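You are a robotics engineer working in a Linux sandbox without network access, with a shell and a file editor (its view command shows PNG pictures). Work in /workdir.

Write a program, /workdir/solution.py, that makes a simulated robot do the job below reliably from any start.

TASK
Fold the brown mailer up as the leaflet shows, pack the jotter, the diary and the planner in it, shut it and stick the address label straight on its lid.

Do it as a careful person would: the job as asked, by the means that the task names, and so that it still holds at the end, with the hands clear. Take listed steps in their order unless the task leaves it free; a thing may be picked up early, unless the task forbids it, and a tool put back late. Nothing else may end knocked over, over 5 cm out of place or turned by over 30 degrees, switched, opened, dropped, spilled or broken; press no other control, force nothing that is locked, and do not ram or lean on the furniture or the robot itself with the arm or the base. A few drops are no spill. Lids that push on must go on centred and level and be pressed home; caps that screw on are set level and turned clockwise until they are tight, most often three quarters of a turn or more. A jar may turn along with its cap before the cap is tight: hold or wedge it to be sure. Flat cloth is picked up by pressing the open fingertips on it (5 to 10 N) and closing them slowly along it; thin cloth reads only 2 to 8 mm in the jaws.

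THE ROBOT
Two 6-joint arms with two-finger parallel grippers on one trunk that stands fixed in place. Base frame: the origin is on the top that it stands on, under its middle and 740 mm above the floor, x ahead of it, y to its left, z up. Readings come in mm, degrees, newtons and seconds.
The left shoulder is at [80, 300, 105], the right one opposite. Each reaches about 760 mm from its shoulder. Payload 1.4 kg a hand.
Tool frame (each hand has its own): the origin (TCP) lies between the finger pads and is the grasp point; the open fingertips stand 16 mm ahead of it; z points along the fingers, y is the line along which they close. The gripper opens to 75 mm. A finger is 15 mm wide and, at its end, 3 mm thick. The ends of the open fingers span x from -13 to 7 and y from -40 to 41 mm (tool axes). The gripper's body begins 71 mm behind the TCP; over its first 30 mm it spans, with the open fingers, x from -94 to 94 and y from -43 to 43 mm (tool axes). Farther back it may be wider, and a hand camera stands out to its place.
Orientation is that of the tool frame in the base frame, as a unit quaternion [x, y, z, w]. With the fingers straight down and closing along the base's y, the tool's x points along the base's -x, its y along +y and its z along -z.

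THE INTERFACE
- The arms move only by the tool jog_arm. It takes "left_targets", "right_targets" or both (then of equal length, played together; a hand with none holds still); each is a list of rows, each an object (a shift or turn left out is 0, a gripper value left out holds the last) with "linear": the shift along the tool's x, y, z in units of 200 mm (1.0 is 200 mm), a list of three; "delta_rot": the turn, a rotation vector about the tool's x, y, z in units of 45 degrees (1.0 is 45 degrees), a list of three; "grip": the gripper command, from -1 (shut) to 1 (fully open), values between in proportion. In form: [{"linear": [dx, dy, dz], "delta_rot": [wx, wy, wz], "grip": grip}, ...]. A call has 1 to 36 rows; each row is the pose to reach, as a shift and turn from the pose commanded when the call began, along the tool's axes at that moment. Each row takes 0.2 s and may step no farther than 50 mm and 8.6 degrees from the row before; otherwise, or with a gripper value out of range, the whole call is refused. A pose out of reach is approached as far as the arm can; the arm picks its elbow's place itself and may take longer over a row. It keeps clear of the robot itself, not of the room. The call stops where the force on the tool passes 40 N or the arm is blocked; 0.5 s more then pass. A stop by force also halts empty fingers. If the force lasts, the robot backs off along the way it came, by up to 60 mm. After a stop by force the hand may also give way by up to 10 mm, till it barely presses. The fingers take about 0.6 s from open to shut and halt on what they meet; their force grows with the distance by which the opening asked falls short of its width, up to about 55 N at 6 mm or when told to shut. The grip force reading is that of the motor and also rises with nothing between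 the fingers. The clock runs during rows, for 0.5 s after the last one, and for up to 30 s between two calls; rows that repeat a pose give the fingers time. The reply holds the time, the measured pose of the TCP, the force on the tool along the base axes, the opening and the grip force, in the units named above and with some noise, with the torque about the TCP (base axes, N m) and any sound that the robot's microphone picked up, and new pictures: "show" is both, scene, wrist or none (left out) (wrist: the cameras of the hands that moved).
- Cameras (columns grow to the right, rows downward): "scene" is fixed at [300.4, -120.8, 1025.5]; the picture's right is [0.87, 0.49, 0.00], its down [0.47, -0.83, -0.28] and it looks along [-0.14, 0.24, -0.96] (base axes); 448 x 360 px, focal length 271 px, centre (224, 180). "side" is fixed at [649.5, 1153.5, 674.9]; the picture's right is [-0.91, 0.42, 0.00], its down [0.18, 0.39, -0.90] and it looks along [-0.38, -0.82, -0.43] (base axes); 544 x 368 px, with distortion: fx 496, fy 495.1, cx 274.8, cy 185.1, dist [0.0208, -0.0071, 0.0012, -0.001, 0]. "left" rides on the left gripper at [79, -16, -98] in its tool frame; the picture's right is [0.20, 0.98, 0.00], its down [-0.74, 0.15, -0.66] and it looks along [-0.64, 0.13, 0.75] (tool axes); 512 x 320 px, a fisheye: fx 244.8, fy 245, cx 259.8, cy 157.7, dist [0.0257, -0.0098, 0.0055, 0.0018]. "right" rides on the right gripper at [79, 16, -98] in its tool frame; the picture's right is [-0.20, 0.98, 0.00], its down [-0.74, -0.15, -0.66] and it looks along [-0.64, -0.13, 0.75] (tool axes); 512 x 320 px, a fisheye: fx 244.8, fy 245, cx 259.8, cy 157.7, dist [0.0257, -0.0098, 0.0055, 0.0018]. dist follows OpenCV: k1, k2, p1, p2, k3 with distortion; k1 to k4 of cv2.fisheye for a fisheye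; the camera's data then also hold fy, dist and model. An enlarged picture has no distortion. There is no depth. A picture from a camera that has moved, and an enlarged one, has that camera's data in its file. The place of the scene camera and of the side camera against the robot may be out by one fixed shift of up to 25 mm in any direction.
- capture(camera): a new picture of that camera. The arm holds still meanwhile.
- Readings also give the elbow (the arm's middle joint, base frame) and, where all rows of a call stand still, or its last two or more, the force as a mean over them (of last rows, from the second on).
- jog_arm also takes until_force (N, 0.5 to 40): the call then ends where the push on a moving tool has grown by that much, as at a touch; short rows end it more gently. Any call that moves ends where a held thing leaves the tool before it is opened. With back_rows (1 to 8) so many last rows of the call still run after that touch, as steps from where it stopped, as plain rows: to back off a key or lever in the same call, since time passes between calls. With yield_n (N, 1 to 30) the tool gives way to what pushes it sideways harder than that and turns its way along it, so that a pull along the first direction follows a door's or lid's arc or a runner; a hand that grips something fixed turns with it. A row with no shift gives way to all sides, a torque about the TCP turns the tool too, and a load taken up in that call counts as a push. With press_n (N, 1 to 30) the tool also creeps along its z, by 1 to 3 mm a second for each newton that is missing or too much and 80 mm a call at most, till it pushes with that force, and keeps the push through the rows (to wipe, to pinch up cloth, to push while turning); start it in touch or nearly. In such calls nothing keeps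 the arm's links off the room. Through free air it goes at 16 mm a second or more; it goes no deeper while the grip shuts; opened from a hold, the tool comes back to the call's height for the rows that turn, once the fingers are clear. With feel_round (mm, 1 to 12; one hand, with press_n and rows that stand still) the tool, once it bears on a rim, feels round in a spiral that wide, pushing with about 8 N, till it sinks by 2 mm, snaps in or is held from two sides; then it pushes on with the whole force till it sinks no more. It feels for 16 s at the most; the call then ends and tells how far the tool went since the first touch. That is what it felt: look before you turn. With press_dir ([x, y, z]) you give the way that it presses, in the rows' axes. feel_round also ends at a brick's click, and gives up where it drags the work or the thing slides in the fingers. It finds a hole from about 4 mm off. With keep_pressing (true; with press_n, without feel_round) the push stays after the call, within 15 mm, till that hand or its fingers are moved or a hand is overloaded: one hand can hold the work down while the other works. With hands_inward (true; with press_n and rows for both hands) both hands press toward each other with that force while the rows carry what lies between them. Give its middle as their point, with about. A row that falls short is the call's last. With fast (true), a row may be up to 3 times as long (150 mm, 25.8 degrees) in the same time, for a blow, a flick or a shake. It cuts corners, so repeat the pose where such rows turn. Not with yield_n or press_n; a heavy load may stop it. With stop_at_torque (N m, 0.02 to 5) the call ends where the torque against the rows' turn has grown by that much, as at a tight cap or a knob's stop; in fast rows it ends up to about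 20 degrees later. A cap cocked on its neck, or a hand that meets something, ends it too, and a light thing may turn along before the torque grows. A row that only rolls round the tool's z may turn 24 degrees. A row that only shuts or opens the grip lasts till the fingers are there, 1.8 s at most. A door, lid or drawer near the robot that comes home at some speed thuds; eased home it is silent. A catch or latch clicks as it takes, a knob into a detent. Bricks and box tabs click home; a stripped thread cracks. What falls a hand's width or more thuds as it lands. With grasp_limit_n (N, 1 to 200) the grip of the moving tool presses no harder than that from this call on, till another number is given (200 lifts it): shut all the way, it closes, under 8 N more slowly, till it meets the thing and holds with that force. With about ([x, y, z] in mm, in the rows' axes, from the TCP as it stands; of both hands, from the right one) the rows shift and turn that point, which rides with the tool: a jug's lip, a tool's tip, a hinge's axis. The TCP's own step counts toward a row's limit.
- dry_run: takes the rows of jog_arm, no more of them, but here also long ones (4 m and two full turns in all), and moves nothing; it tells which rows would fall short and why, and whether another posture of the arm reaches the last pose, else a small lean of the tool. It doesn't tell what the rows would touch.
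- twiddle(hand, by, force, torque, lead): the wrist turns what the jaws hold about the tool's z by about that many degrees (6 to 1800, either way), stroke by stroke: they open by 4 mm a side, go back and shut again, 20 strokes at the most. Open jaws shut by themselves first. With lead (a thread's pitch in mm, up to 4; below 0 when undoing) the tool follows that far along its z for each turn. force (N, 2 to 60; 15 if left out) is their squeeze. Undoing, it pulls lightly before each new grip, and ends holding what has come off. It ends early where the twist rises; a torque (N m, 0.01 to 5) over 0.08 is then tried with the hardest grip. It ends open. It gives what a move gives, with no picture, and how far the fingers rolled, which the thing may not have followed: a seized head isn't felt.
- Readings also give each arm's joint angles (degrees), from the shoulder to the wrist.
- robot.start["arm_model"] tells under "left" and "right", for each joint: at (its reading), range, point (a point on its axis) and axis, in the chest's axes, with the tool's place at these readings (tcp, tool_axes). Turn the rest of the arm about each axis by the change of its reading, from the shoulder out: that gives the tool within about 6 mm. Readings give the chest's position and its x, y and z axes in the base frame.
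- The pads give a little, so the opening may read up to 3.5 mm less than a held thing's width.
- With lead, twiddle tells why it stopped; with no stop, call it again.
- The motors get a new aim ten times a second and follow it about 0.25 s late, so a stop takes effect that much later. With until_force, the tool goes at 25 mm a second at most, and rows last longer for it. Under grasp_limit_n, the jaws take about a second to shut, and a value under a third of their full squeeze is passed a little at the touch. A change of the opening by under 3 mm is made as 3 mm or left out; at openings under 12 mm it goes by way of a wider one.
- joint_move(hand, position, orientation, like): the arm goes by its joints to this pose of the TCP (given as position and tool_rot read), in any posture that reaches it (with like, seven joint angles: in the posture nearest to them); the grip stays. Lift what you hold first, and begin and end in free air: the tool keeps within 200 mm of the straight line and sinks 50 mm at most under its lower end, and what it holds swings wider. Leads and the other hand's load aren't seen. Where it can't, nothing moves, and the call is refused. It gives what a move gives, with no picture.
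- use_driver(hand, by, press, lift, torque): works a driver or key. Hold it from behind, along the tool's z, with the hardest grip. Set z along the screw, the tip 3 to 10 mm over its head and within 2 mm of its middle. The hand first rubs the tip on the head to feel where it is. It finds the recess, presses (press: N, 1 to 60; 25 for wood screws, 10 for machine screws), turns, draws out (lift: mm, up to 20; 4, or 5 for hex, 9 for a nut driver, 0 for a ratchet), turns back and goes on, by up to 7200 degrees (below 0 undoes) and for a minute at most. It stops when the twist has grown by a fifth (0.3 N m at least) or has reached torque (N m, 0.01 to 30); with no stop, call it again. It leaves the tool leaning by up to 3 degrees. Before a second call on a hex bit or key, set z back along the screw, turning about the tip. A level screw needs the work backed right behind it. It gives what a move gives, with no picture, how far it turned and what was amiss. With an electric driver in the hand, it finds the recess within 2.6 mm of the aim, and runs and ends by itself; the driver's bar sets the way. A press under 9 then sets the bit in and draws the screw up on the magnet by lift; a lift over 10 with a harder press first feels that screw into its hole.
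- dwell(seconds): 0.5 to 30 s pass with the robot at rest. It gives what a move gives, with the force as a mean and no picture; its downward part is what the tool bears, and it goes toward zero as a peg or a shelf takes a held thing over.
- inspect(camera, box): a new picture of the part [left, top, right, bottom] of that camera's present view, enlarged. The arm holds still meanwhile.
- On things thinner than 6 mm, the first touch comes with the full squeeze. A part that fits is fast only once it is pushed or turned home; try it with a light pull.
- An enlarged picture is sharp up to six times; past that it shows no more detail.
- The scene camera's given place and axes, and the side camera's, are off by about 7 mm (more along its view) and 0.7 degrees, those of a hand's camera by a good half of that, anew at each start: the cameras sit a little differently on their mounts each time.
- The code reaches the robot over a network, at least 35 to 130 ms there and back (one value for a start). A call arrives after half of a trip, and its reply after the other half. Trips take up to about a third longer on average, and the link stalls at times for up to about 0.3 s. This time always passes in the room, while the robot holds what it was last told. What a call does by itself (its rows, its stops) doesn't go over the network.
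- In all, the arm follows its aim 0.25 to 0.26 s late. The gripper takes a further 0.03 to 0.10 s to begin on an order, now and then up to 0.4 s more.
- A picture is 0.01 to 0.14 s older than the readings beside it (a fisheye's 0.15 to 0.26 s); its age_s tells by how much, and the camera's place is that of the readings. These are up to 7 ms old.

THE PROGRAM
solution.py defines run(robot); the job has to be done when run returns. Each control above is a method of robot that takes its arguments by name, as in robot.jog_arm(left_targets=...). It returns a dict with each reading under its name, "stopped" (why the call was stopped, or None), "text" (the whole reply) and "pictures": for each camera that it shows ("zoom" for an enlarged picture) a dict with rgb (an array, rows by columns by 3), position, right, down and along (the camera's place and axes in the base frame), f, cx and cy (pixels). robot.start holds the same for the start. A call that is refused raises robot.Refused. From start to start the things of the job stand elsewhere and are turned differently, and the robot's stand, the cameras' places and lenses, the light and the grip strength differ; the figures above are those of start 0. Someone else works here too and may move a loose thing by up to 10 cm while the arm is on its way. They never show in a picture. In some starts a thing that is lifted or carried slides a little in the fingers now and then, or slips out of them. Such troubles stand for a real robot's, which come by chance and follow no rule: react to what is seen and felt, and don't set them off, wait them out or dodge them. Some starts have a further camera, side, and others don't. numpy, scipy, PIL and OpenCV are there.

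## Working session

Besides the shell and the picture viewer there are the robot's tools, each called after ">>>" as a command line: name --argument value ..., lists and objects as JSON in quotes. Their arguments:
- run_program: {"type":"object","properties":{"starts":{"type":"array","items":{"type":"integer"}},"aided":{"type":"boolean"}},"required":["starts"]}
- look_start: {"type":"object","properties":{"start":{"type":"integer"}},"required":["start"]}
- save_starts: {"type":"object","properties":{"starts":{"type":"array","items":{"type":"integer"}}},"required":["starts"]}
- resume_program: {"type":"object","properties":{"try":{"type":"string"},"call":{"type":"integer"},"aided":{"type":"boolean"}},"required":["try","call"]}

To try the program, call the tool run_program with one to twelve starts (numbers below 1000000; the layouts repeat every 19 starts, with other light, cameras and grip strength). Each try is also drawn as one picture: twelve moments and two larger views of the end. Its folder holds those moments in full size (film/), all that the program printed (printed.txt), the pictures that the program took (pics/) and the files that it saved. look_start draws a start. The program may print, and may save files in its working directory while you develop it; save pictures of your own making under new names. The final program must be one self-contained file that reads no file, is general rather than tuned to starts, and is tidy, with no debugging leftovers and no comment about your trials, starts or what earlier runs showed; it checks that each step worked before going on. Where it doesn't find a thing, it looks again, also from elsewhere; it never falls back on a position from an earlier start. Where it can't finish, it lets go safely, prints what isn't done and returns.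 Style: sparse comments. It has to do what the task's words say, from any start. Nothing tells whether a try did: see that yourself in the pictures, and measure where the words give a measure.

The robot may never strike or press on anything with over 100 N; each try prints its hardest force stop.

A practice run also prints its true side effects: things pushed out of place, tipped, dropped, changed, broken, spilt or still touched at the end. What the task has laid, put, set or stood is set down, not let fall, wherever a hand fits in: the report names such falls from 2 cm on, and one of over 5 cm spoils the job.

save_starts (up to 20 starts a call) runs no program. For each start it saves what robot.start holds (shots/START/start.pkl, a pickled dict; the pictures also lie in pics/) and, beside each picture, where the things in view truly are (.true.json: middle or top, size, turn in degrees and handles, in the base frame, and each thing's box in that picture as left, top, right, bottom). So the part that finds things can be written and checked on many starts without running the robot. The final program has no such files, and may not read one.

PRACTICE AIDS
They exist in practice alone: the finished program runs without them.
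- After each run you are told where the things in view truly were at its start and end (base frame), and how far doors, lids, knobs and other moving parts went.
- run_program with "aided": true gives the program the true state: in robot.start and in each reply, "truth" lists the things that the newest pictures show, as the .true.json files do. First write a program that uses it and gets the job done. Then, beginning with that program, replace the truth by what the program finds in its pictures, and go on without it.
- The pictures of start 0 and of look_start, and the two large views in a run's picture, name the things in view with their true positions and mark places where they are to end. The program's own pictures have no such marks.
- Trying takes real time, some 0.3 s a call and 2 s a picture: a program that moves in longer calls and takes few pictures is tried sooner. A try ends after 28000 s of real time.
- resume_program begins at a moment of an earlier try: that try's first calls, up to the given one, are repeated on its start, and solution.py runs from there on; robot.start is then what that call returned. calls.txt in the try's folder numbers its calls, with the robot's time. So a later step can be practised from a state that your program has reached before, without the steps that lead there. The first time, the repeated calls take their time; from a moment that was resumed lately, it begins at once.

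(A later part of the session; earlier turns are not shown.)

```bash
cd /workdir && cat src/base.py src/kin.py src/solids.py src/mailer.py src/camera.py
```

```text
import math
import re
from contextlib import suppress
from itertools import product
import numpy as np
import cv2
from scipy.spatial.transform import Rotation as Rot
from scipy.optimize import least_squares

EX, EY, EZ = np.eye(3)
DOWN = np.diag([-1.0, 1.0, -1.0])
JOINTS = [0, 1, 3, 4, 5, 6]


def vec(*a):
    return np.array(a, float)


def unit(v):
    v = np.asarray(v, float)
    return v / np.linalg.norm(v)


def rot(axis, deg):
    x, y, z = axis
    c, s = math.cos(math.radians(deg)), math.sin(math.radians(deg))
    k = 1 - c
    return np.array([[c + x * x * k, x * y * k - z * s, x * z * k + y * s],
                     [x * y * k + z * s, c + y * y * k, y * z * k - x * s],
                     [x * z * k - y * s, y * z * k + x * s, c + z * z * k]])


def rotvec(R):
    return np.degrees(Rot.from_matrix(R).as_rotvec())


def from_rotvec(w):
    a = float(np.linalg.norm(w))
    return rot(np.asarray(w) / a, a) if a > 1e-9 else np.eye(3)


def pose(p=(0, 0, 0), R=None):
    T = np.eye(4)
    T[:3, 3] = p
    if R is not None:
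        T[:3, :3] = R
    return T


def inv(T):
    return pose(-T[:3, :3].T @ T[:3, 3], T[:3, :3].T)


def apply(T, P):
    return np.asarray(P, float) @ T[:3, :3].T + T[:3, 3]


def hinge(point, axis, deg):
    R = rot(axis, deg)
    return pose(point - R @ point, R)


def blend(A, B, t):
    w = rotvec(A[:3, :3].T @ B[:3, :3])
    return pose(A[:3, 3] + t * (B[:3, 3] - A[:3, 3]), A[:3, :3] @ from_rotvec(t * w))


def gap(A, B):
    return np.linalg.norm(A[:3, 3] - B[:3, 3]), np.linalg.norm(rotvec(A[:3, :3].T @ B[:3, :3]))


def wrap(a, period=360.0):
    return (a + period / 2) % period - period / 2


def aim(z, x=None, y=None):
    """Tool axes with the fingers along z, and x or y as near as may be to the one given."""
    z = unit(z)
    if x is not None:
        y = unit(np.cross(z, x))
    x = unit(np.cross(y, z))
    return np.column_stack([x, np.cross(z, x), z])


def shift(T, d):
    return pose(T[:3, 3] + d, T[:3, :3])


def flat_pose(x, y, yaw, z=0.0):
    return pose((x, y, z), rot(EZ, yaw))


def heading(v):
    return math.degrees(math.atan2(v[1], v[0]))


def yaw_of(T):
    return heading(T[:3, 1]) - 90


def toward(az, lean, roll=0):
    """Fingers leaning from straight down toward an azimuth; at roll 0 the camera trails them."""
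    return rot(EZ, az) @ rot(EY, -lean) @ DOWN @ rot(EZ, roll)


def tip_at(p, R, part=(-2, 0, 16)):
    return pose(np.asarray(p, float) - R @ np.asarray(part, float), R)
def spin(axis, radians):
    i, j = (axis + 1) % 3, (axis + 2) % 3
    R = np.zeros(np.shape(radians) + (3, 3))
    R[..., axis, axis] = 1
    R[..., i, i] = R[..., j, j] = np.cos(radians)
    R[..., j, i], R[..., i, j] = np.sin(radians), -np.sin(radians)
    return R


class Kinematics:
    """One arm: a turn, three pitch joints, a side swing and a roll. Poses and angles may be stacked."""

    def __init__(self, model, chest):
        at = np.array(model['at'])[JOINTS]
        self.lo, self.hi = np.array(model['range'])[JOINTS].T
        self.square = vec(0, 0, 90, 90, 90, 0)
        T, points, axes = np.eye(4), [], []
        for j, change in zip(JOINTS, self.square - at):
            point, axis = model['point'][j] + chest, unit(model['axis'][j])
            points.append(apply(T, point))
            axes.append(T[:3, :3] @ axis)
            T = T @ hinge(point, axis, change)
        tcp = apply(T, model['tcp'] + chest)
        self.foot = vec(*points[0][:2], 0)
        self.sign = np.sign([axes[0][2], axes[4][0], axes[5][2]])
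        wrist = vec(points[5][0], points[5][1], points[4][2])
        corners = [complex(p[0] - self.foot[0], p[2]) for p in (*points[1:4], wrist)]
        self.shoulder, self.links = corners[0], np.diff(corners)
        self.wrist = DOWN @ (wrist - tcp)

    def skeleton(self, q):
        """Shoulder, elbow, pitch joint and wrist."""
        d = np.radians(np.asarray(q, float) - self.square)
        steps = self.links * np.exp(-1j * np.cumsum(d[..., 1:4], -1))
        c = self.shoulder + np.cumsum(np.concatenate([0 * steps[..., :1], steps], -1), -1)
        az = self.sign[0] * d[..., :1]
        return self.foot + np.stack([c.real * np.cos(az), c.real * np.sin(az), c.imag], -1)

    def forward(self, q):
        d = np.radians(np.asarray(q, float) - self.square)
        R = (spin(2, self.sign[0] * d[..., 0]) @ spin(1, d[..., 1:4].sum(-1)) @ spin(0, self.sign[1] * d[..., 4])
             @ spin(2, self.sign[2] * d[..., 5]) @ DOWN)
        T = np.zeros(d.shape[:-1] + (4, 4))
        T[..., :3, :3], T[..., :3, 3], T[..., 3, 3] = R, self.skeleton(q)[..., 3, :] - R @ self.wrist, 1
        return T

    def inverse(self, T):
        """Joint angles, and what is left of the arm's stretch."""
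        T = np.asarray(T)
        w = T[..., :3, 3] + T[..., :3, :3] @ self.wrist - self.foot
        az = np.arctan2(w[..., 1], w[..., 0])
        R = T[..., :3, :3] @ DOWN
        c, s = np.cos(az)[..., None], np.sin(az)[..., None]
        x, y, z = c * R[..., 0, :] + s * R[..., 1, :], c * R[..., 1, :] - s * R[..., 0, :], R[..., 2, :]
        pitch, swing, roll = np.arctan2(x[..., 2], z[..., 2]), -np.arcsin(np.clip(y[..., 2], -1, 1)), np.arctan2(y[..., 0], y[..., 1])
        span = np.hypot(w[..., 0], w[..., 1]) + 1j * w[..., 2] - self.links[2] * np.exp(-1j * pitch) - self.shoulder
        a, b, reach = *np.abs(self.links[:2]), np.abs(span)
        upper = np.angle(span) + np.arccos(np.clip((a * a + reach ** 2 - b * b) / (2 * a * reach), -1, 1))
        fore = np.angle(span - a * np.exp(1j * upper))
        first, second = np.angle(self.links[0]) - upper, np.angle(self.links[1]) - fore
        d = np.stack([self.sign[0] * az, first, second - first, pitch - second, self.sign[1] * swing, self.sign[2] * roll], -1)
        return self.square + np.degrees(d), (a + b - 6 - reach) / 2
def hand_balls(side, opening):
    """The hand as balls (x, y, z, radius) in tool axes."""
    finger = np.array([(-2, 2, 10, 7), (-6, 3, -3, 10), (-8, 5, -20, 13), (-28, 6, -24, 12), (-10, 10, -42, 16),
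                       (-38, 10, -44, 16), (-66, 11, -52, 14)], float) + (0, opening / 2, 0, 0)
    half, s = max(31, opening / 2 + 17), -1 if side == 'left' else 1
    body = [(x, y, -72, 18) for x in (-78, -44, -10) for y in np.linspace(-half, half, 4)]
    rest = [(-44, 0, -100, 33), (-44, 0, -135, 34), (-44, 0, -166, 36),
            (15, 5 * s, -116, 10), (50, 11 * s, -112, 10), (86, 17 * s, -105, 19)]
    return np.vstack([finger, finger * (1, -1, 1, 1), body, rest])


def moved(T, balls):
    centres = balls[:, :3] @ np.swapaxes(T[..., :3, :3], -1, -2) + T[..., None, :3, 3]
    return np.concatenate([centres, np.broadcast_to(balls[:, 3:], centres.shape[:-1] + (1,))], -1)


def link_balls(kin, q):
    """The arm as sixteen balls; the last is the motor that stands out from the wrist."""
    p, t = kin.skeleton(q), np.linspace(0, 1, 8)[:, None]
    across = np.cross(EZ, p[..., :1, :] - kin.foot) / kin.shoulder.real
    centres = [p[..., i, None, :] + u * (p[..., i + 1, None, :] - p[..., i, None, :]) for i, u in ((0, t[2:]), (1, t[1:]), (2, t[3::4]))]
    centres = np.concatenate(centres + [p[..., 3:, :] + 0.65 * np.cross(p[..., 3:, :] - p[..., 2:3, :], across)], -2)
    return np.concatenate([centres, np.full(centres.shape[:-1] + (1,), 40.0)], -1)


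def ball_gap(a, b):
    a, b = a[..., :, None, :], b[..., None, :, :]
    d = np.linalg.norm(a[..., :3] - b[..., :3], axis=-1) - a[..., 3] - b[..., 3]
    return d.min((-1, -2))


def prism(T, outline, low, high):
    """The planes of a convex outline, raised from low to high in the frame T: twelve sides, then two faces."""
    hull = cv2.convexHull(np.array(outline, np.float32))[:, 0].astype(float)
    hull, sides = np.resize(hull, (12, 2)), np.resize(np.roll(hull, -1, 0) - hull, (12, 2))
    flat = sides[:, ::-1] * (1, -1) / np.linalg.norm(sides, axis=1)[:, None]
    normals = np.vstack([np.c_[flat, np.zeros(12)], EZ, -EZ]) @ T[:3, :3].T
    return np.c_[normals, np.r_[(flat * hull).sum(1), high, -low] + normals @ T[:3, 3]]


def block(T, x, y, low, high):
    return prism(T, [(x[0], y[0]), (x[1], y[0]), (x[1], y[1]), (x[0], y[1])], low, high)


def post(p, r, high):
    return prism(pose((*p[:2], 0)), [(r * math.cos(a), r * math.sin(a)) for a in np.arange(8) * math.pi / 4], 0, high)


def solid_gaps(solids, balls):
    """The clearance between the balls and each solid."""
    planes = np.asarray(solids, np.float32).transpose(1, 0, 2)
    points = balls[..., :3].astype(np.float32)
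    d = [points @ p[:, :3].T - p[:, 3] for p in planes]
    side, face = np.maximum.reduce(d[:12]), np.maximum(d[12], d[13])
    depth = np.hypot(np.maximum(side, 0), np.maximum(face, 0)) + np.minimum(np.maximum(side, face), 0)
    return (depth - balls[..., 3:]).min(-2)
CARD = 3.0
BROWN = vec(0.16, 0.22)


def mirrored(half):
    return half + [(x, -y) for x, y in half[::-1]]


def mailer_panels():
    """Each panel: its parent, its crease (a point, and the axis that folds it in) and its outline on the flat blank."""
    notch = [(124 - 11 * math.cos(a), 11 * math.sin(a)) for a in np.radians([15, 45, 70, 90])]
    round_end = [(-275 - 22 * math.sin(a), 60.3 + 22 * math.cos(a)) for a in np.radians([90, 68, 45, 22, 0])]
    wing = [(-126.5, 87.5), (-128, 96), (-132, 105), (-139, 114.5), (-149, 124), (-162, 134.5), (-176, 143),
            (-212, 143), (-232, 87.5)]
    ear = [(62, 95), (122, 95), (119.5, 125), (105.5, 149.5), (65.5, 149.5), (62, 146)]
    inner = [(56.2, 169.8), (53.3, 233), (42, 233), (41, 235.7), (22, 235.7), (21, 233)]
    inner += [(-x, y) for x, y in inner[::-1]]
    panels = {
        'base': (None, None, None, mirrored([(-59, 98), (59, 98)])),
        'front': ('base', (59, 0), -EY, mirrored(notch + [(124, 95), (59, 95)])),
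        'back': ('base', (-59, 0), EY, mirrored([(-124, 95), (-59, 95)])),
        'lid': ('back', (-124, 0), EY, mirrored([(-239, 87.5), (-124, 87.5)])),
        'tuck': ('lid', (-239, 0), EY, mirrored(round_end + [(-239, 82.3)])),
    }
    for s, tag in ((1, '+'), (-1, '-')):
        for name, parent, y, outline in (
                ('front ear', 'front', 95, ear),
                ('back ear', 'back', 95, [(-x, y) for x, y in ear]),
                ('wing', 'lid', 87.5, wing),
                ('outer', 'base', 98, [(-60.5, 98), (60.5, 98), (60.5, 163.3), (-60.5, 163.3)]),
                ('top', 'outer' + tag, 163.3, [(-56.5, 163.3), (56.5, 163.3), (56.5, 169.8), (-56.5, 169.8)]),
                ('inner', 'top' + tag, 169.8, inner)):
            panels[name + tag] = (parent, (0, s * y), s * EX, [(u, s * v) for u, v in outline])
    return panels


PANELS = mailer_panels()


def panel_poses(M, folds):
    """Where each panel's flat coordinates lie, for the mailer's pose M and the creases' angles."""
    out = {}
    for name, (parent, point, axis, _) in PANELS.items():
        out[name] = M if parent is None else out[parent] @ hinge(vec(*point, CARD / 2), axis, folds.get(name, 0.0))
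    return out


def inside(outline, P):
    """Which of the points lie within the outline."""
    hit = np.zeros(P.shape[:-1], bool)
    for (x0, y0), (x1, y1) in zip(outline, outline[1:] + outline[:1]):
        if y0 != y1:
            hit ^= ((y0 > P[..., 1]) != (y1 > P[..., 1])) & (P[..., 0] < x0 + (P[..., 1] - y0) * (x1 - x0) / (y1 - y0))
    return hit


def rim(name, spacing):
    """Points along a panel's outline, with outward normals."""
    outline = np.array(PANELS[name][3], float)
    after = np.roll(outline, -1, 0)
    turn = np.sign(np.sum(outline[:, 0] * after[:, 1] - outline[:, 1] * after[:, 0]))
    points, normals = [], []
    for a, b in zip(outline, after):
        length = np.linalg.norm(b - a)
        n = max(1, round(length / spacing))
        for t in (np.arange(n) + 0.5) / n:
            points.append([*(a + t * (b - a)), 0])
            normals.append(turn * vec(b[1] - a[1], a[0] - b[0], 0) / length)
    return np.array(points), np.array(normals)


def cut_edges(name):
    """The part of a panel's rim that is cut, not creased."""
    points, normals = rim(name, 5)
    cut = np.ones(len(points), bool)
    for other, (parent, _, axis, outline) in PANELS.items():
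        if name == parent or other == PANELS[name][0]:
            cut &= ~inside(outline, points + normals)
    return points, normals, cut


RIMS = {name: cut_edges(name) for name in PANELS}
CORNERS = {name: np.array([(*p, CARD / 2) for p in stepped_outline]) for name, stepped_outline in
           ((name, [a + t * (b - a) for a, b in zip(np.array(p[3], float), np.roll(p[3], -1, 0))
                    for t in np.arange(0, 1, 1 / math.ceil(np.linalg.norm(b - a) / 30))]) for name, p in PANELS.items())}


def crease_frame(M, folds, name):
    """On the crease: x leads from the parent out into the unfolded panel, y is the way it folds, z runs along."""
    parent, point, axis, _ = PANELS[name]
    return panel_poses(M, folds)[parent] @ pose((*point, CARD / 2), np.column_stack([np.cross(EZ, axis), EZ, axis]))
def log_colour(rgb):
    """Red over green, green over blue, and brightness, all as logarithms."""
    f = np.log(cv2.GaussianBlur(np.asarray(rgb, np.float32), (0, 0), 0.8) + 8)
    return np.dstack([f[..., 0] - f[..., 1], f[..., 1] - f[..., 2], f[..., 1]])


def colour_cast(rgb):
    tints = log_colour(rgb)[..., :2].reshape(-1, 2)
    grey = np.zeros(2)
    for reach in (0.16, 0.1, 0.06):
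        grey = np.median(tints[np.linalg.norm(tints - grey, axis=1) < reach], 0)
    return grey


class View:
    """A picture with its camera. T takes camera axes (right, down, along) to the base frame."""

    def __init__(self, pic, grey=(0, 0)):
        self.rgb = np.asarray(pic['rgb'])
        axes = np.column_stack([pic['right'], pic['down'], pic['along']])
        self.T = self.given = pose(pic['position'], Rot.from_matrix(axes).as_matrix())
        self.f = vec(pic['f'], pic.get('fy', pic['f']))
        self.c = vec(pic['cx'], pic['cy']) - 0.5
        self.model, self.dist = pic.get('model'), pic.get('dist')
        colour = log_colour(self.rgb)
        self.tint, self.light = colour[..., :2] - np.float32(grey), np.ascontiguousarray(colour[..., 2])
        self.brown = self.tint @ np.float32(BROWN / (BROWN @ BROWN))
        astray = np.abs(self.tint @ np.float32(unit(BROWN[::-1] * (1, -1))))
        self.card = np.clip(np.minimum((self.brown - 0.35) / 0.35, (0.11 - astray) / 0.04), 0, 1)
        self.clear = (self.rgb.max(2) > 14).astype(np.float32)

    def project(self, P, T=None):
        p = apply(inv(self.T if T is None else T), P)
        x, y, z = p[..., 0], p[..., 1], p[..., 2]
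        if self.model == 'fisheye':
            r = np.hypot(x, y) + 1e-9
            a = np.minimum(np.arctan2(r, z), 1.6)
            k = a * (1 + sum(d * a ** (2 * i + 2) for i, d in enumerate(self.dist))) / r
            u, v = k * x, k * y
        else:
            u, v = x / np.maximum(z, 1), y / np.maximum(z, 1)
        return np.stack([u, v], -1) * self.f + self.c

    def sample(self, image, uv):
        uv = np.clip(uv, -1e4, 1e4).astype(np.float32)
        flat = uv.reshape(-1, uv.shape[-2], 2)
        return cv2.remap(image, flat[..., 0], flat[..., 1], cv2.INTER_LINEAR).reshape(uv.shape[:-1] + image.shape[2:])

    def hide(self, balls):
        """Marks what lies behind the balls as not seen."""
        turn = np.linspace(0, 2 * math.pi, 12, endpoint=False)[:, None]
        for *centre, r in balls:
            ray = centre - self.T[:3, 3]
            if ray @ self.T[:3, 2] > r:
                a = unit(np.cross(ray, self.T[:3, 0]))
                ring = centre + r * (np.cos(turn) * a + np.sin(turn) * np.cross(unit(ray), a))
                cv2.fillConvexPoly(self.clear, np.clip(self.project(ring), -5e3, 5e3).round().astype(np.int32), 0)
```

```bash
cd /workdir && cat src/fit.py src/match.py src/arm.py
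```

```text
def silhouette(view, C, M, folds, shrink):
    """The mailer as the camera at C would see it, in a picture made so many times smaller."""
    h, w = view.card.shape
    image = np.zeros((h, w), np.uint8)
    for name, T in panel_poses(M, folds).items():
        uv = np.clip(view.project(apply(T, CORNERS[name]), C), -2e3, 2e3)
        cv2.fillPoly(image, [np.round(uv * 16).astype(np.int32)], 255, cv2.LINE_AA, 4)
    return reduced(image, shrink).astype(np.float32) / 255


def reduced(image, shrink):
    return cv2.resize(image, None, fx=1 / shrink, fy=1 / shrink, interpolation=cv2.INTER_AREA)


def align(view, state, n, blurs=(20, 10, 4)):
    """Lays the silhouette on the brown in the picture. state(u) gives camera, mailer and folds for n unit errors."""
    u = np.zeros(n)
    for blur in blurs:
        shrink = max(2, blur // 2)
        card, clear = reduced(view.card, shrink), reduced(view.clear, shrink)

        def errors(u):
            image = (silhouette(view, *state(u), shrink) - card) * clear
            return np.r_[cv2.GaussianBlur(image, (0, 0), blur / shrink).ravel() * shrink / 8, 0.5 * u]

        u = descend(errors, u, 8, 0.05 + blur / 100)
    return u


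def descend(errors, u, rounds, step):
    e = errors(u)
    for _ in range(rounds):
        J = np.column_stack([(errors(u + d) - e) / step for d in step * np.eye(len(u))])
        move = -np.linalg.solve(J.T @ J, J.T @ e)
        trials = [(errors(u + k * move), k) for k in (0.5, 1, 2)]
        better, k = min(trials, key=lambda t: t[0] @ t[0])
        if better @ better >= e @ e:
            break
        u, e = u + k * move, better
        if np.abs(k * move).max() < 0.02:
            break
    return u


def misfit(view, M, folds):
    """The share of the mailer's silhouette on which picture and model disagree."""
    model, clear = silhouette(view, view.T, M, folds, 2), reduced(view.clear, 2)
    near = cv2.dilate(model, np.ones((21, 21)))
    return ((np.abs(model - reduced(view.card, 2)) * near * clear).sum() + 300) / ((model * clear).sum() + 300)


def first_card(poses, eye, P):
    """How far beyond each point the ray from the eye first meets card: below 0 in front of it, inf for none."""
    rays = P - eye
    length = np.linalg.norm(rays, axis=1)
    nearest = np.full(len(P), np.inf)
    for name, T in poses.items():
        e, d = apply(inv(T), eye), rays @ T[:3, :3]
        t = (CARD / 2 - e[2]) / np.where(np.abs(d[:, 2]) < 1e-6, 1e-6, d[:, 2])
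        hit = inside(PANELS[name][3], e + t[:, None] * d) & (t > 0)
        nearest = np.where(hit, np.minimum(nearest, (t - 1) * length), nearest)
    return nearest


class Edges:
    """The mailer's outline against what is not card, as expected in a view and as found there."""

    def __init__(self, view, C, M, folds, reach):
        self.view, eye, poses = view, C[:3, 3], panel_poses(M, folds)
        local, owner, P, N, along = [], [], [], [], []
        for i, (name, T) in enumerate(poses.items()):
            points, normals, _ = RIMS[name]
            e = apply(inv(T), eye)
            points = points + np.outer((((e - points) * normals).sum(1) > 0) != (e[2] > CARD / 2), CARD * EZ)
            local.append(points)
            owner += [i] * len(points)
            P.append(apply(T, points))
            N.append(normals @ T[:3, :3].T)
            along.append(np.cross(normals, EZ) @ T[:3, :3].T)
        local, owner, P, N, along = np.vstack(local), np.array(owner), np.vstack(P), np.vstack(N), np.vstack(along)
        out = np.cross(along, P - eye)
        out *= (np.sign((out * N).sum(1)) / np.linalg.norm(out, axis=1))[:, None]
        keep = np.isinf(first_card(poses, eye, P + 2.5 * out)) & np.isinf(first_card(poses, eye, P + 6 * out))
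        keep &= np.isfinite(first_card(poses, eye, P - 5 * out))
        uv = view.project(P, C)
        n = view.project(P + along, C) - uv
        n = n[:, ::-1] * (1, -1) / (np.linalg.norm(n, axis=1)[:, None] + 1e-9)
        scale = ((view.project(P + out, C) - uv) * n).sum(1)
        n *= np.sign(scale)[:, None]
        keep &= view.sample(view.clear, uv[:, None] + np.array([-4, 0, 4])[:, None] * n[:, None]).min(1) > 0.9
        self.expected, t = int(keep.sum()), np.arange(-reach - 2, reach + 2.1, 0.5)
        line = uv[:, None] + t[:, None] * n[:, None]
        brown = np.clip(view.sample(view.brown, line), -0.2, 1.3)
        drop, t = (brown[:, :-8] - brown[:, 8:]) * (view.sample(view.clear, line[:, 4:-4]) > 0.9), t[4:-4]
        at = (drop * (1 - 0.3 * (t / reach) ** 2)).argmax(1)
        peak = drop[np.arange(len(at)), at]
        weight = np.maximum(drop - 0.6 * peak[:, None], 0) * (np.abs(t - t[at, None]) < 3) + 1e-9
        keep &= peak > 0.35
        self.found = (uv + ((weight * t).sum(1) / weight.sum(1))[:, None] * n)[keep]
        self.local, self.owner, self.normals, self.scale = local[keep], owner[keep], n[keep], np.abs(scale[keep])

    def errors(self, C, poses):
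        """In pixels."""
        T = np.array(list(poses.values()))[self.owner]
        P = np.einsum('nij,nj->ni', T[:, :3, :3], self.local) + T[:, :3, 3]
        return ((self.view.project(P, C) - self.found) * self.normals).sum(1)


def tamed(e, scale):
    return np.sign(e) * scale * np.sqrt(np.log1p((e / scale) ** 2))


def refine(view, state, u, reaches=(8, 4, 3)):
    for reach in reaches:
        edges = Edges(view, *state(u), reach)

        def errors(u):
            C, M, folds = state(u)
            return np.r_[tamed(edges.errors(C, panel_poses(M, folds)), reach / 4) / 2, u]

        u = descend(errors, u, 5, 0.002)
    C, M, folds = state(u)
    edges.good = int((np.abs(edges.errors(C, panel_poses(M, folds))) < 1.3).sum())
    return u, edges


def nudged(T, u):
    return pose(T[:3, 3] + u[:3], from_rotvec(u[3:]) @ T[:3, :3])


def fit_mailer(view, M, folds, slack, loose):
    """The misfit, pose and folds of the mailer in a picture. slack (six figures) and loose (by crease) tell how far they may be out."""
    spread, start = np.r_[slack, list(loose.values())], np.array([folds.get(name, 0.0) for name in loose])
    axes = np.eye(len(spread))

    def state(u):
        d = u * spread
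        return view.T, M @ pose(d[:3], from_rotvec(d[3:6])), {**folds, **dict(zip(loose, start + d[6:]))}

    def aligned(u, which, blurs):
        return u + align(view, lambda v: state(u + v @ axes[which]), len(axes[which]), blurs) @ axes[which]

    if slack[0] > 20:
        guesses = [aligned(turn * axes[5], [0, 1, 5], (40, 20, 8)) for turn in (0, -1.5, 1.5)]
        guesses = [min(guesses, key=lambda u: misfit(view, *state(u)[1:]))]
    else:
        guesses = [0 * spread, aligned(0 * spread, [0, 1, 5], (8, 4))]
    guesses += [aligned(guesses[-1] + turn * axes[6:7].sum(0), spread > 4, (8, 4)) for turn in (0, -1.5, 1.5)[:3 if spread[6:].max(initial=0) > 4 else 1]]
    fits = [state(refine(view, state, u)[0])[1:] for u in guesses]
    return min(((misfit(view, *fit), *fit) for fit in fits), key=lambda fit: fit[0])
BOOK = vec(54, 85, 16)
BOOK_BALLS = np.array([(x, y, 8, 12) for x in (-17, 17) for y in (-32, 0, 32)], float)
COVERS = {'jotter': (-0.35, 0.32), 'diary': (0.36, 0.30), 'planner': (0.35, -0.23)}
SPINE = (0.1, -0.4)
LABEL = (-40, 40, -29, 29)
FEEDER = (-103, 14, -59, 59)


def match(view, image, plane, inner, outer, reach, yaws, step, holes):
    """The pose in the plane at which the image is highest in the inner rectangle over the rest of the outer ones."""
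    def grid(half):
        t = np.arange(-math.ceil(half / step), math.ceil(half / step) + 1) * float(step)
        return np.stack([*np.meshgrid(t, t, indexing='ij'), np.zeros((len(t), len(t)))], -1)

    def cover(P, x0, x1, y0, y1):
        depth = np.minimum(np.minimum(P[..., 0] - x0, x1 - P[..., 0]), np.minimum(P[..., 1] - y0, y1 - P[..., 1]))
        return np.clip(depth / step + 0.5, 0, 1).astype(np.float32)

    def mean(mask):
        visible = cv2.matchTemplate(seen, mask, cv2.TM_CCORR)
        return cv2.matchTemplate(values, mask, cv2.TM_CCORR) / np.maximum(visible, 1), visible / mask.sum()

    near, places = grid(1.3 * np.abs(outer).max()), grid(reach)
    uv = view.project(apply(plane, grid(near.max() + places.max())))
    seen = view.sample(view.clear, uv)
    values = cv2.morphologyEx(view.sample(np.float32(image), uv), cv2.MORPH_CLOSE, np.ones((int(holes / step) | 1,) * 2)) * seen
    best = -9, None
    for yaw in yaws:
        P = near @ rot(EZ, yaw)
        mask = cover(P, *inner)
        (high, a), (low, b) = mean(mask), mean(np.max([cover(P, *r) for r in outer], 0) - mask)
        score = np.where((a > 0.65) & (b > 0.4), high - low, -9)
        at = np.unravel_index(score.argmax(), score.shape)
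        if score[at] > best[0]:
            best = score[at], plane @ flat_pose(*places[at][:2], yaw)
    return best


def likeness(view, tint):
    along = view.tint @ np.float32(unit(tint))
    across = np.abs(view.tint @ np.float32(unit(tint)[::-1] * (1, -1)))
    return np.clip(np.minimum((along - 0.18) / 0.12, (0.45 * along - across) / 0.05), 0, 1)


def spot_book(view, name, near, reach, least, others=()):
    """The book's pose within reach of the given one, or None."""
    cover = likeness(view, COVERS[name])
    if name == 'diary':
        cover *= np.clip((view.tint[..., 0] - 0.24) / 0.08, 0, 1)
    spine, top = 0.7 * likeness(view, SPINE), pose((0, 0, 13))
    for T in others:
        corners = view.project(apply(T @ top, [(-30, -46, 0), (30, -46, 0), (30, 46, 0), (-30, 46, 0)]))
        cv2.fillConvexPoly(spine, np.clip(corners, -5e3, 5e3).astype(np.int32), 0)
    image = np.maximum(cover, spine)
    T = near @ top
    for reach, yaws, step in ((reach, range(0, 180, 10), 4), (8, range(-10, 11, 2), 1.5)):
        score, T = match(view, image, T, (-27, 27, -43, 43), [(-35, 35, -51, 51)], reach, yaws, step, 30)
        spot_book.score = score
        if score < 0.3:
            return None
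    return T @ inv(top) if score > least else None


def spot_label(view, near, reach, turn, outer, contrast):
    """The white label, on its feeder or on whatever else is darker."""
    T = near
    for reach, yaws, step in ((reach, range(-turn, turn + 1, 6), 4), (8, range(-6, 7), 1)):
        score, T = match(view, view.light, T, LABEL, outer + [(-46, 46, -35, 35)], reach, yaws, step, 10)
        spot_label.score = score
        if score < contrast:
            return None
        outer = []
    return T
class Trouble(Exception):
    pass


class Arm:
    """Poses are the true ones: the motors' readings, corrected by the offsets that the hand camera has shown."""

    SPEED = vec(1, 1, 1, 0.6, 0.6, 0.4)

    def __init__(self, rig, side):
        self.rig, self.side = rig, side
        self.kin = Kinematics(rig.start['arm_model'][side], np.array(rig.start['chest position']))
        self.offsets, self.place, self.mount = np.zeros(6), np.eye(4), np.eye(4)
        self.load, self.bears = np.zeros((0, 4)), False
        self.read(rig.start)
        self.told, self.goal = self.shown, self.T

    def read(self, reply):
        s = self.side + '_'
        if s + 'position' in reply:
            self.shown = pose(reply[s + 'position'], Rot.from_quat(reply[s + 'tool_rot']).as_matrix())
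            self.q = self.kin.inverse(self.shown)[0]
            self.force, self.opening = np.array(reply[s + 'contact_force']), reply[s + 'opening']

    @property
    def T(self):
        return self.forward(self.q)

    def forward(self, q):
        return self.place @ self.kin.forward(q + self.offsets)

    def solve(self, G):
        """The motors' angles for a pose, and their margin to the limits (below 0: out of reach)."""
        q, stretch = self.kin.inverse(inv(self.place) @ np.asarray(G))
        q = q - self.offsets
        return q, np.minimum(stretch, np.minimum(q - self.kin.lo, self.kin.hi - q).min(-1))

    def balls(self, q=None, opening=None):
        q = self.q if q is None else q
        hand = np.vstack([hand_balls(self.side, self.opening if opening is None else opening), self.load])
        return np.concatenate([moved(self.forward(q), hand), link_balls(self.kin, q + self.offsets)], -2)

    def clearance(self, q, solids, opening=None, slim=0, alone=False):
        """The least distance from all else; the upper arm, whose place is well known, may count as slimmer."""
        balls, others = self.balls(q, opening), self.rig.columns[self.other.side]
        balls[..., -16:-10, 3] -= slim
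        others = others if alone else np.vstack([self.other.balls(), others])
        hand = moved(self.kin.forward(q), hand_balls(self.side, self.opening if opening is None else opening))
        joints, t = self.kin.skeleton(q)[..., :2, None, :], np.linspace(0, 0.6, 6)[:, None]
        upper = joints[..., 0, :, :] * (1 - t) + joints[..., 1, :, :] * t
        own = ball_gap(hand, np.concatenate([upper, np.where(t, 43, 50) + 0 * upper[..., :1]], -1))
        own = np.minimum(own, solid_gaps(self.rig.feet, np.concatenate([hand, balls[..., :-16, :]], -2)).min(-1))
        return np.minimum(np.minimum(solid_gaps(solids, balls).min(-1), own), ball_gap(balls, others) - 15)

    def follow(self, path, widths=None, hold=0, **how):
        """Plays a path of true poses."""
        q, margin = self.solve(path)
        if margin.min() < -12:
            raise Trouble(f'out of reach for the {self.side} arm')
        for _ in range(4):
            near = self.forward(np.clip(q, self.kin.lo + 3, self.kin.hi - 3))
            near[:, :3, 3] = np.array(path)[:, :3, 3]
            q = self.solve(near)[0]
        todo = list(zip(self.kin.forward(np.clip(q, self.kin.lo + 2.5, self.kin.hi - 2.5)), widths or [None] * len(q)))
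        todo += todo[-1:] * hold
        self.goal, misses = path[-1], 0
        while todo:
            todo = [(P, width) for (A, _), (B, width) in zip([(self.told, None)] + todo, todo) for P in stepped([A, B], 48, 8.3)]
            part, back = todo[:36], inv(self.told)
            rows = [{'linear': ((back @ P)[:3, 3] / 200).tolist(), 'delta_rot': (rotvec((back @ P)[:3, :3]) / 45).tolist(),
                     **({} if width is None else {'grip': float(np.clip(width / 37.5 - 1, -1, 1))})} for P, width in part]
            reply = self.rig.call('jog_arm', **{self.side + '_targets': rows}, **how)
            why = reply['stopped'] or next((text for key, text in reply.items() if 'out of reach' in key), None)
            if not why:
                self.told, todo = part[-1][0], todo[36:]
                continue
            row = int((re.findall(r'row (\d+)', why) or [1])[0])
            self.told, todo, misses = self.shown, todo[row:], misses + 1
            if 'held thing left' in why and not self.bears:
                continue
            if reply['stopped'] or misses > 5 or np.max(gap(self.shown, part[row - 1][0])) > (15 if todo else 7):
                self.goal = self.T
                raise Trouble(f'the {self.side} arm: {why}')

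    def line(self, *goals, step=15, turn=6, width=None, hold=0, **how):
        path = stepped([self.goal, *goals], step, turn)
        self.follow(path, [width] * len(path), hold, **how)

    def back_along(self, path, most=99):
        reached = int(np.argmin([sum(gap(P, self.T)) for P in path]))
        self.follow(path[reached::-1][:most])

    def grip(self, width, **how):
        self.follow([self.goal], [width], **how)
        return self.opening

    def settle(self, within=1.5, times=3):
        for _ in range(times):
            d, a = gap(self.T, self.goal)
            if d < within and a < within:
                break
            self.told = self.shown
            self.follow([self.goal], hold=1)

    def route(self, q0, q1, solids, opening, berth):
        """A way through joint space that keeps its distance, by two trees grown toward each other."""
        ends = np.array([q0, q1])
        room = self.clearance(ends, solids, opening, 0.8 * berth) - 1

        def length(a, b):
            return np.linalg.norm((a - b) * self.SPEED, axis=-1)

        def free(a, b):
            q = np.linspace(a, b, 2 + int(length(a, b) / 1.5))
            need = np.minimum(berth, (room + 0.8 * np.maximum(length(q[:, None], ends) - 2, 0)).min(-1))
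            bad = self.clearance(q, solids, opening, 0.8 * berth) < need
            return q[:bad.argmax()] if bad.any() else q, not bad.any()

        way = [q0, q1] if free(q0, q1)[1] else None
        trees, random = ([[q0]], [[q1]]), self.rig.random
        for i in range(250):
            if way:
                break
            target = q0 + random.random() * (q1 - q0) + random.normal(size=6) * (8 + i / 10) / self.SPEED
            target = np.clip(target, self.kin.lo + 5, self.kin.hi - 5)
            branches = []
            for tree in trees[::1 if i % 2 else -1]:
                branch = tree[length(np.array([b[-1] for b in tree]), target).argmin()]
                part, reached = free(branch[-1], target)
                if len(part) < 3 and not reached:
                    break
                target = part[-1]
                tree.append(branch + [target])
                branches.append(tree[-1])
            if len(branches) == 2 and reached:
                way = trees[0][-1] + trees[1][-1][-2::-1]
        if not way:
            return self.route(q0, q1, solids, opening, berth - 11) if berth > 11 else None
        for _ in range(3 if len(way) > 2 else 0):
            fine = np.vstack([np.linspace(a, b, 3, endpoint=False) for a, b in zip(way, way[1:])] + [way[-1]])[::-1]
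            way, i = [fine[0]], 0
            while i < len(fine) - 1:
                i = next((j for j in range(len(fine) - 1, i + 1, -1) if free(fine[i], fine[j])[1]), i + 1)
                way.append(fine[i])
        return way if np.allclose(way[0], q0) else way[::-1]

    def travel(self, G, width=None):
        q1, margin = self.solve(G)
        if margin < 0:
            raise Trouble(f'out of reach for the {self.side} arm')
        if width is not None and abs(width - self.opening) > 4:
            self.grip(width)
        for berth in (25, 25, 38):
            self.told = self.shown
            way = self.route(self.q, q1, self.rig.solids(), self.opening, berth)
            if not way:
                continue
            path = [self.T]
            for a, b in zip(way, way[1:]):
                n = 2 + int(np.abs((b - a) * self.SPEED).max() / 2.5)
                path += list(self.forward(a + (b - a) * np.sin(np.linspace(0, math.pi / 2, n)[1:, None]) ** 2))
            try:
                self.follow(path[1:])
                return self.settle(2.5, 2)
            except Trouble:
                self.back_along(path, 12)
        raise Trouble(f'no free way for the {self.side} arm')

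    def eased(self, G, margin=7):
        """The pose, leaned outward about the TCP as far as the wrist needs."""
        for _ in range(3):
            over = self.solve(G)[0][3] - self.kin.hi[3] + margin
            if over > 0:
                across = unit(np.cross(G[:3, 3] - self.kin.foot, EZ))
                G = pose(G[:3, 3], rot(across, 0.8 * over) @ G[:3, :3])
        return G

    def withdraw(self, distance=50, width=None):
        self.line(self.eased(self.goal @ pose((0, 0, -distance))), width=width)


def stepped(poses, step, turn):
    path = []
    for A, B in zip(poses, poses[1:]):
        d, a = gap(A, B)
        n = max(1, math.ceil(d / step), math.ceil(a / turn))
        path += [blend(A, B, (i + 1) / n) for i in range(n)]
    return path


class Rig:
    heard = ''

    def __init__(self, robot):
        self.robot, self.start, self.random = robot, robot.start, np.random.default_rng(0)
        self.left, self.right = self.arms = Arm(self, 'left'), Arm(self, 'right')
        self.left.other, self.right.other = self.right, self.left
        self.columns = {a.side: np.array([(*a.kin.foot[:2], z, 60) for z in (20, 60, 100)]) for a in self.arms}
        self.feet = [block(pose(a.kin.foot), (-37, 37), (-105, 105), 0, 64) for a in self.arms]

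    def call(self, name, **arguments):
        try:
            reply = getattr(self.robot, name)(**arguments)
        except self.robot.Refused as refusal:
            reply = {**self.robot.dwell(seconds=0.5), 'stopped': str(refusal)}
        self.heard += reply.get('heard') or ''
        for arm in self.arms:
            arm.read(reply)
        return reply
```

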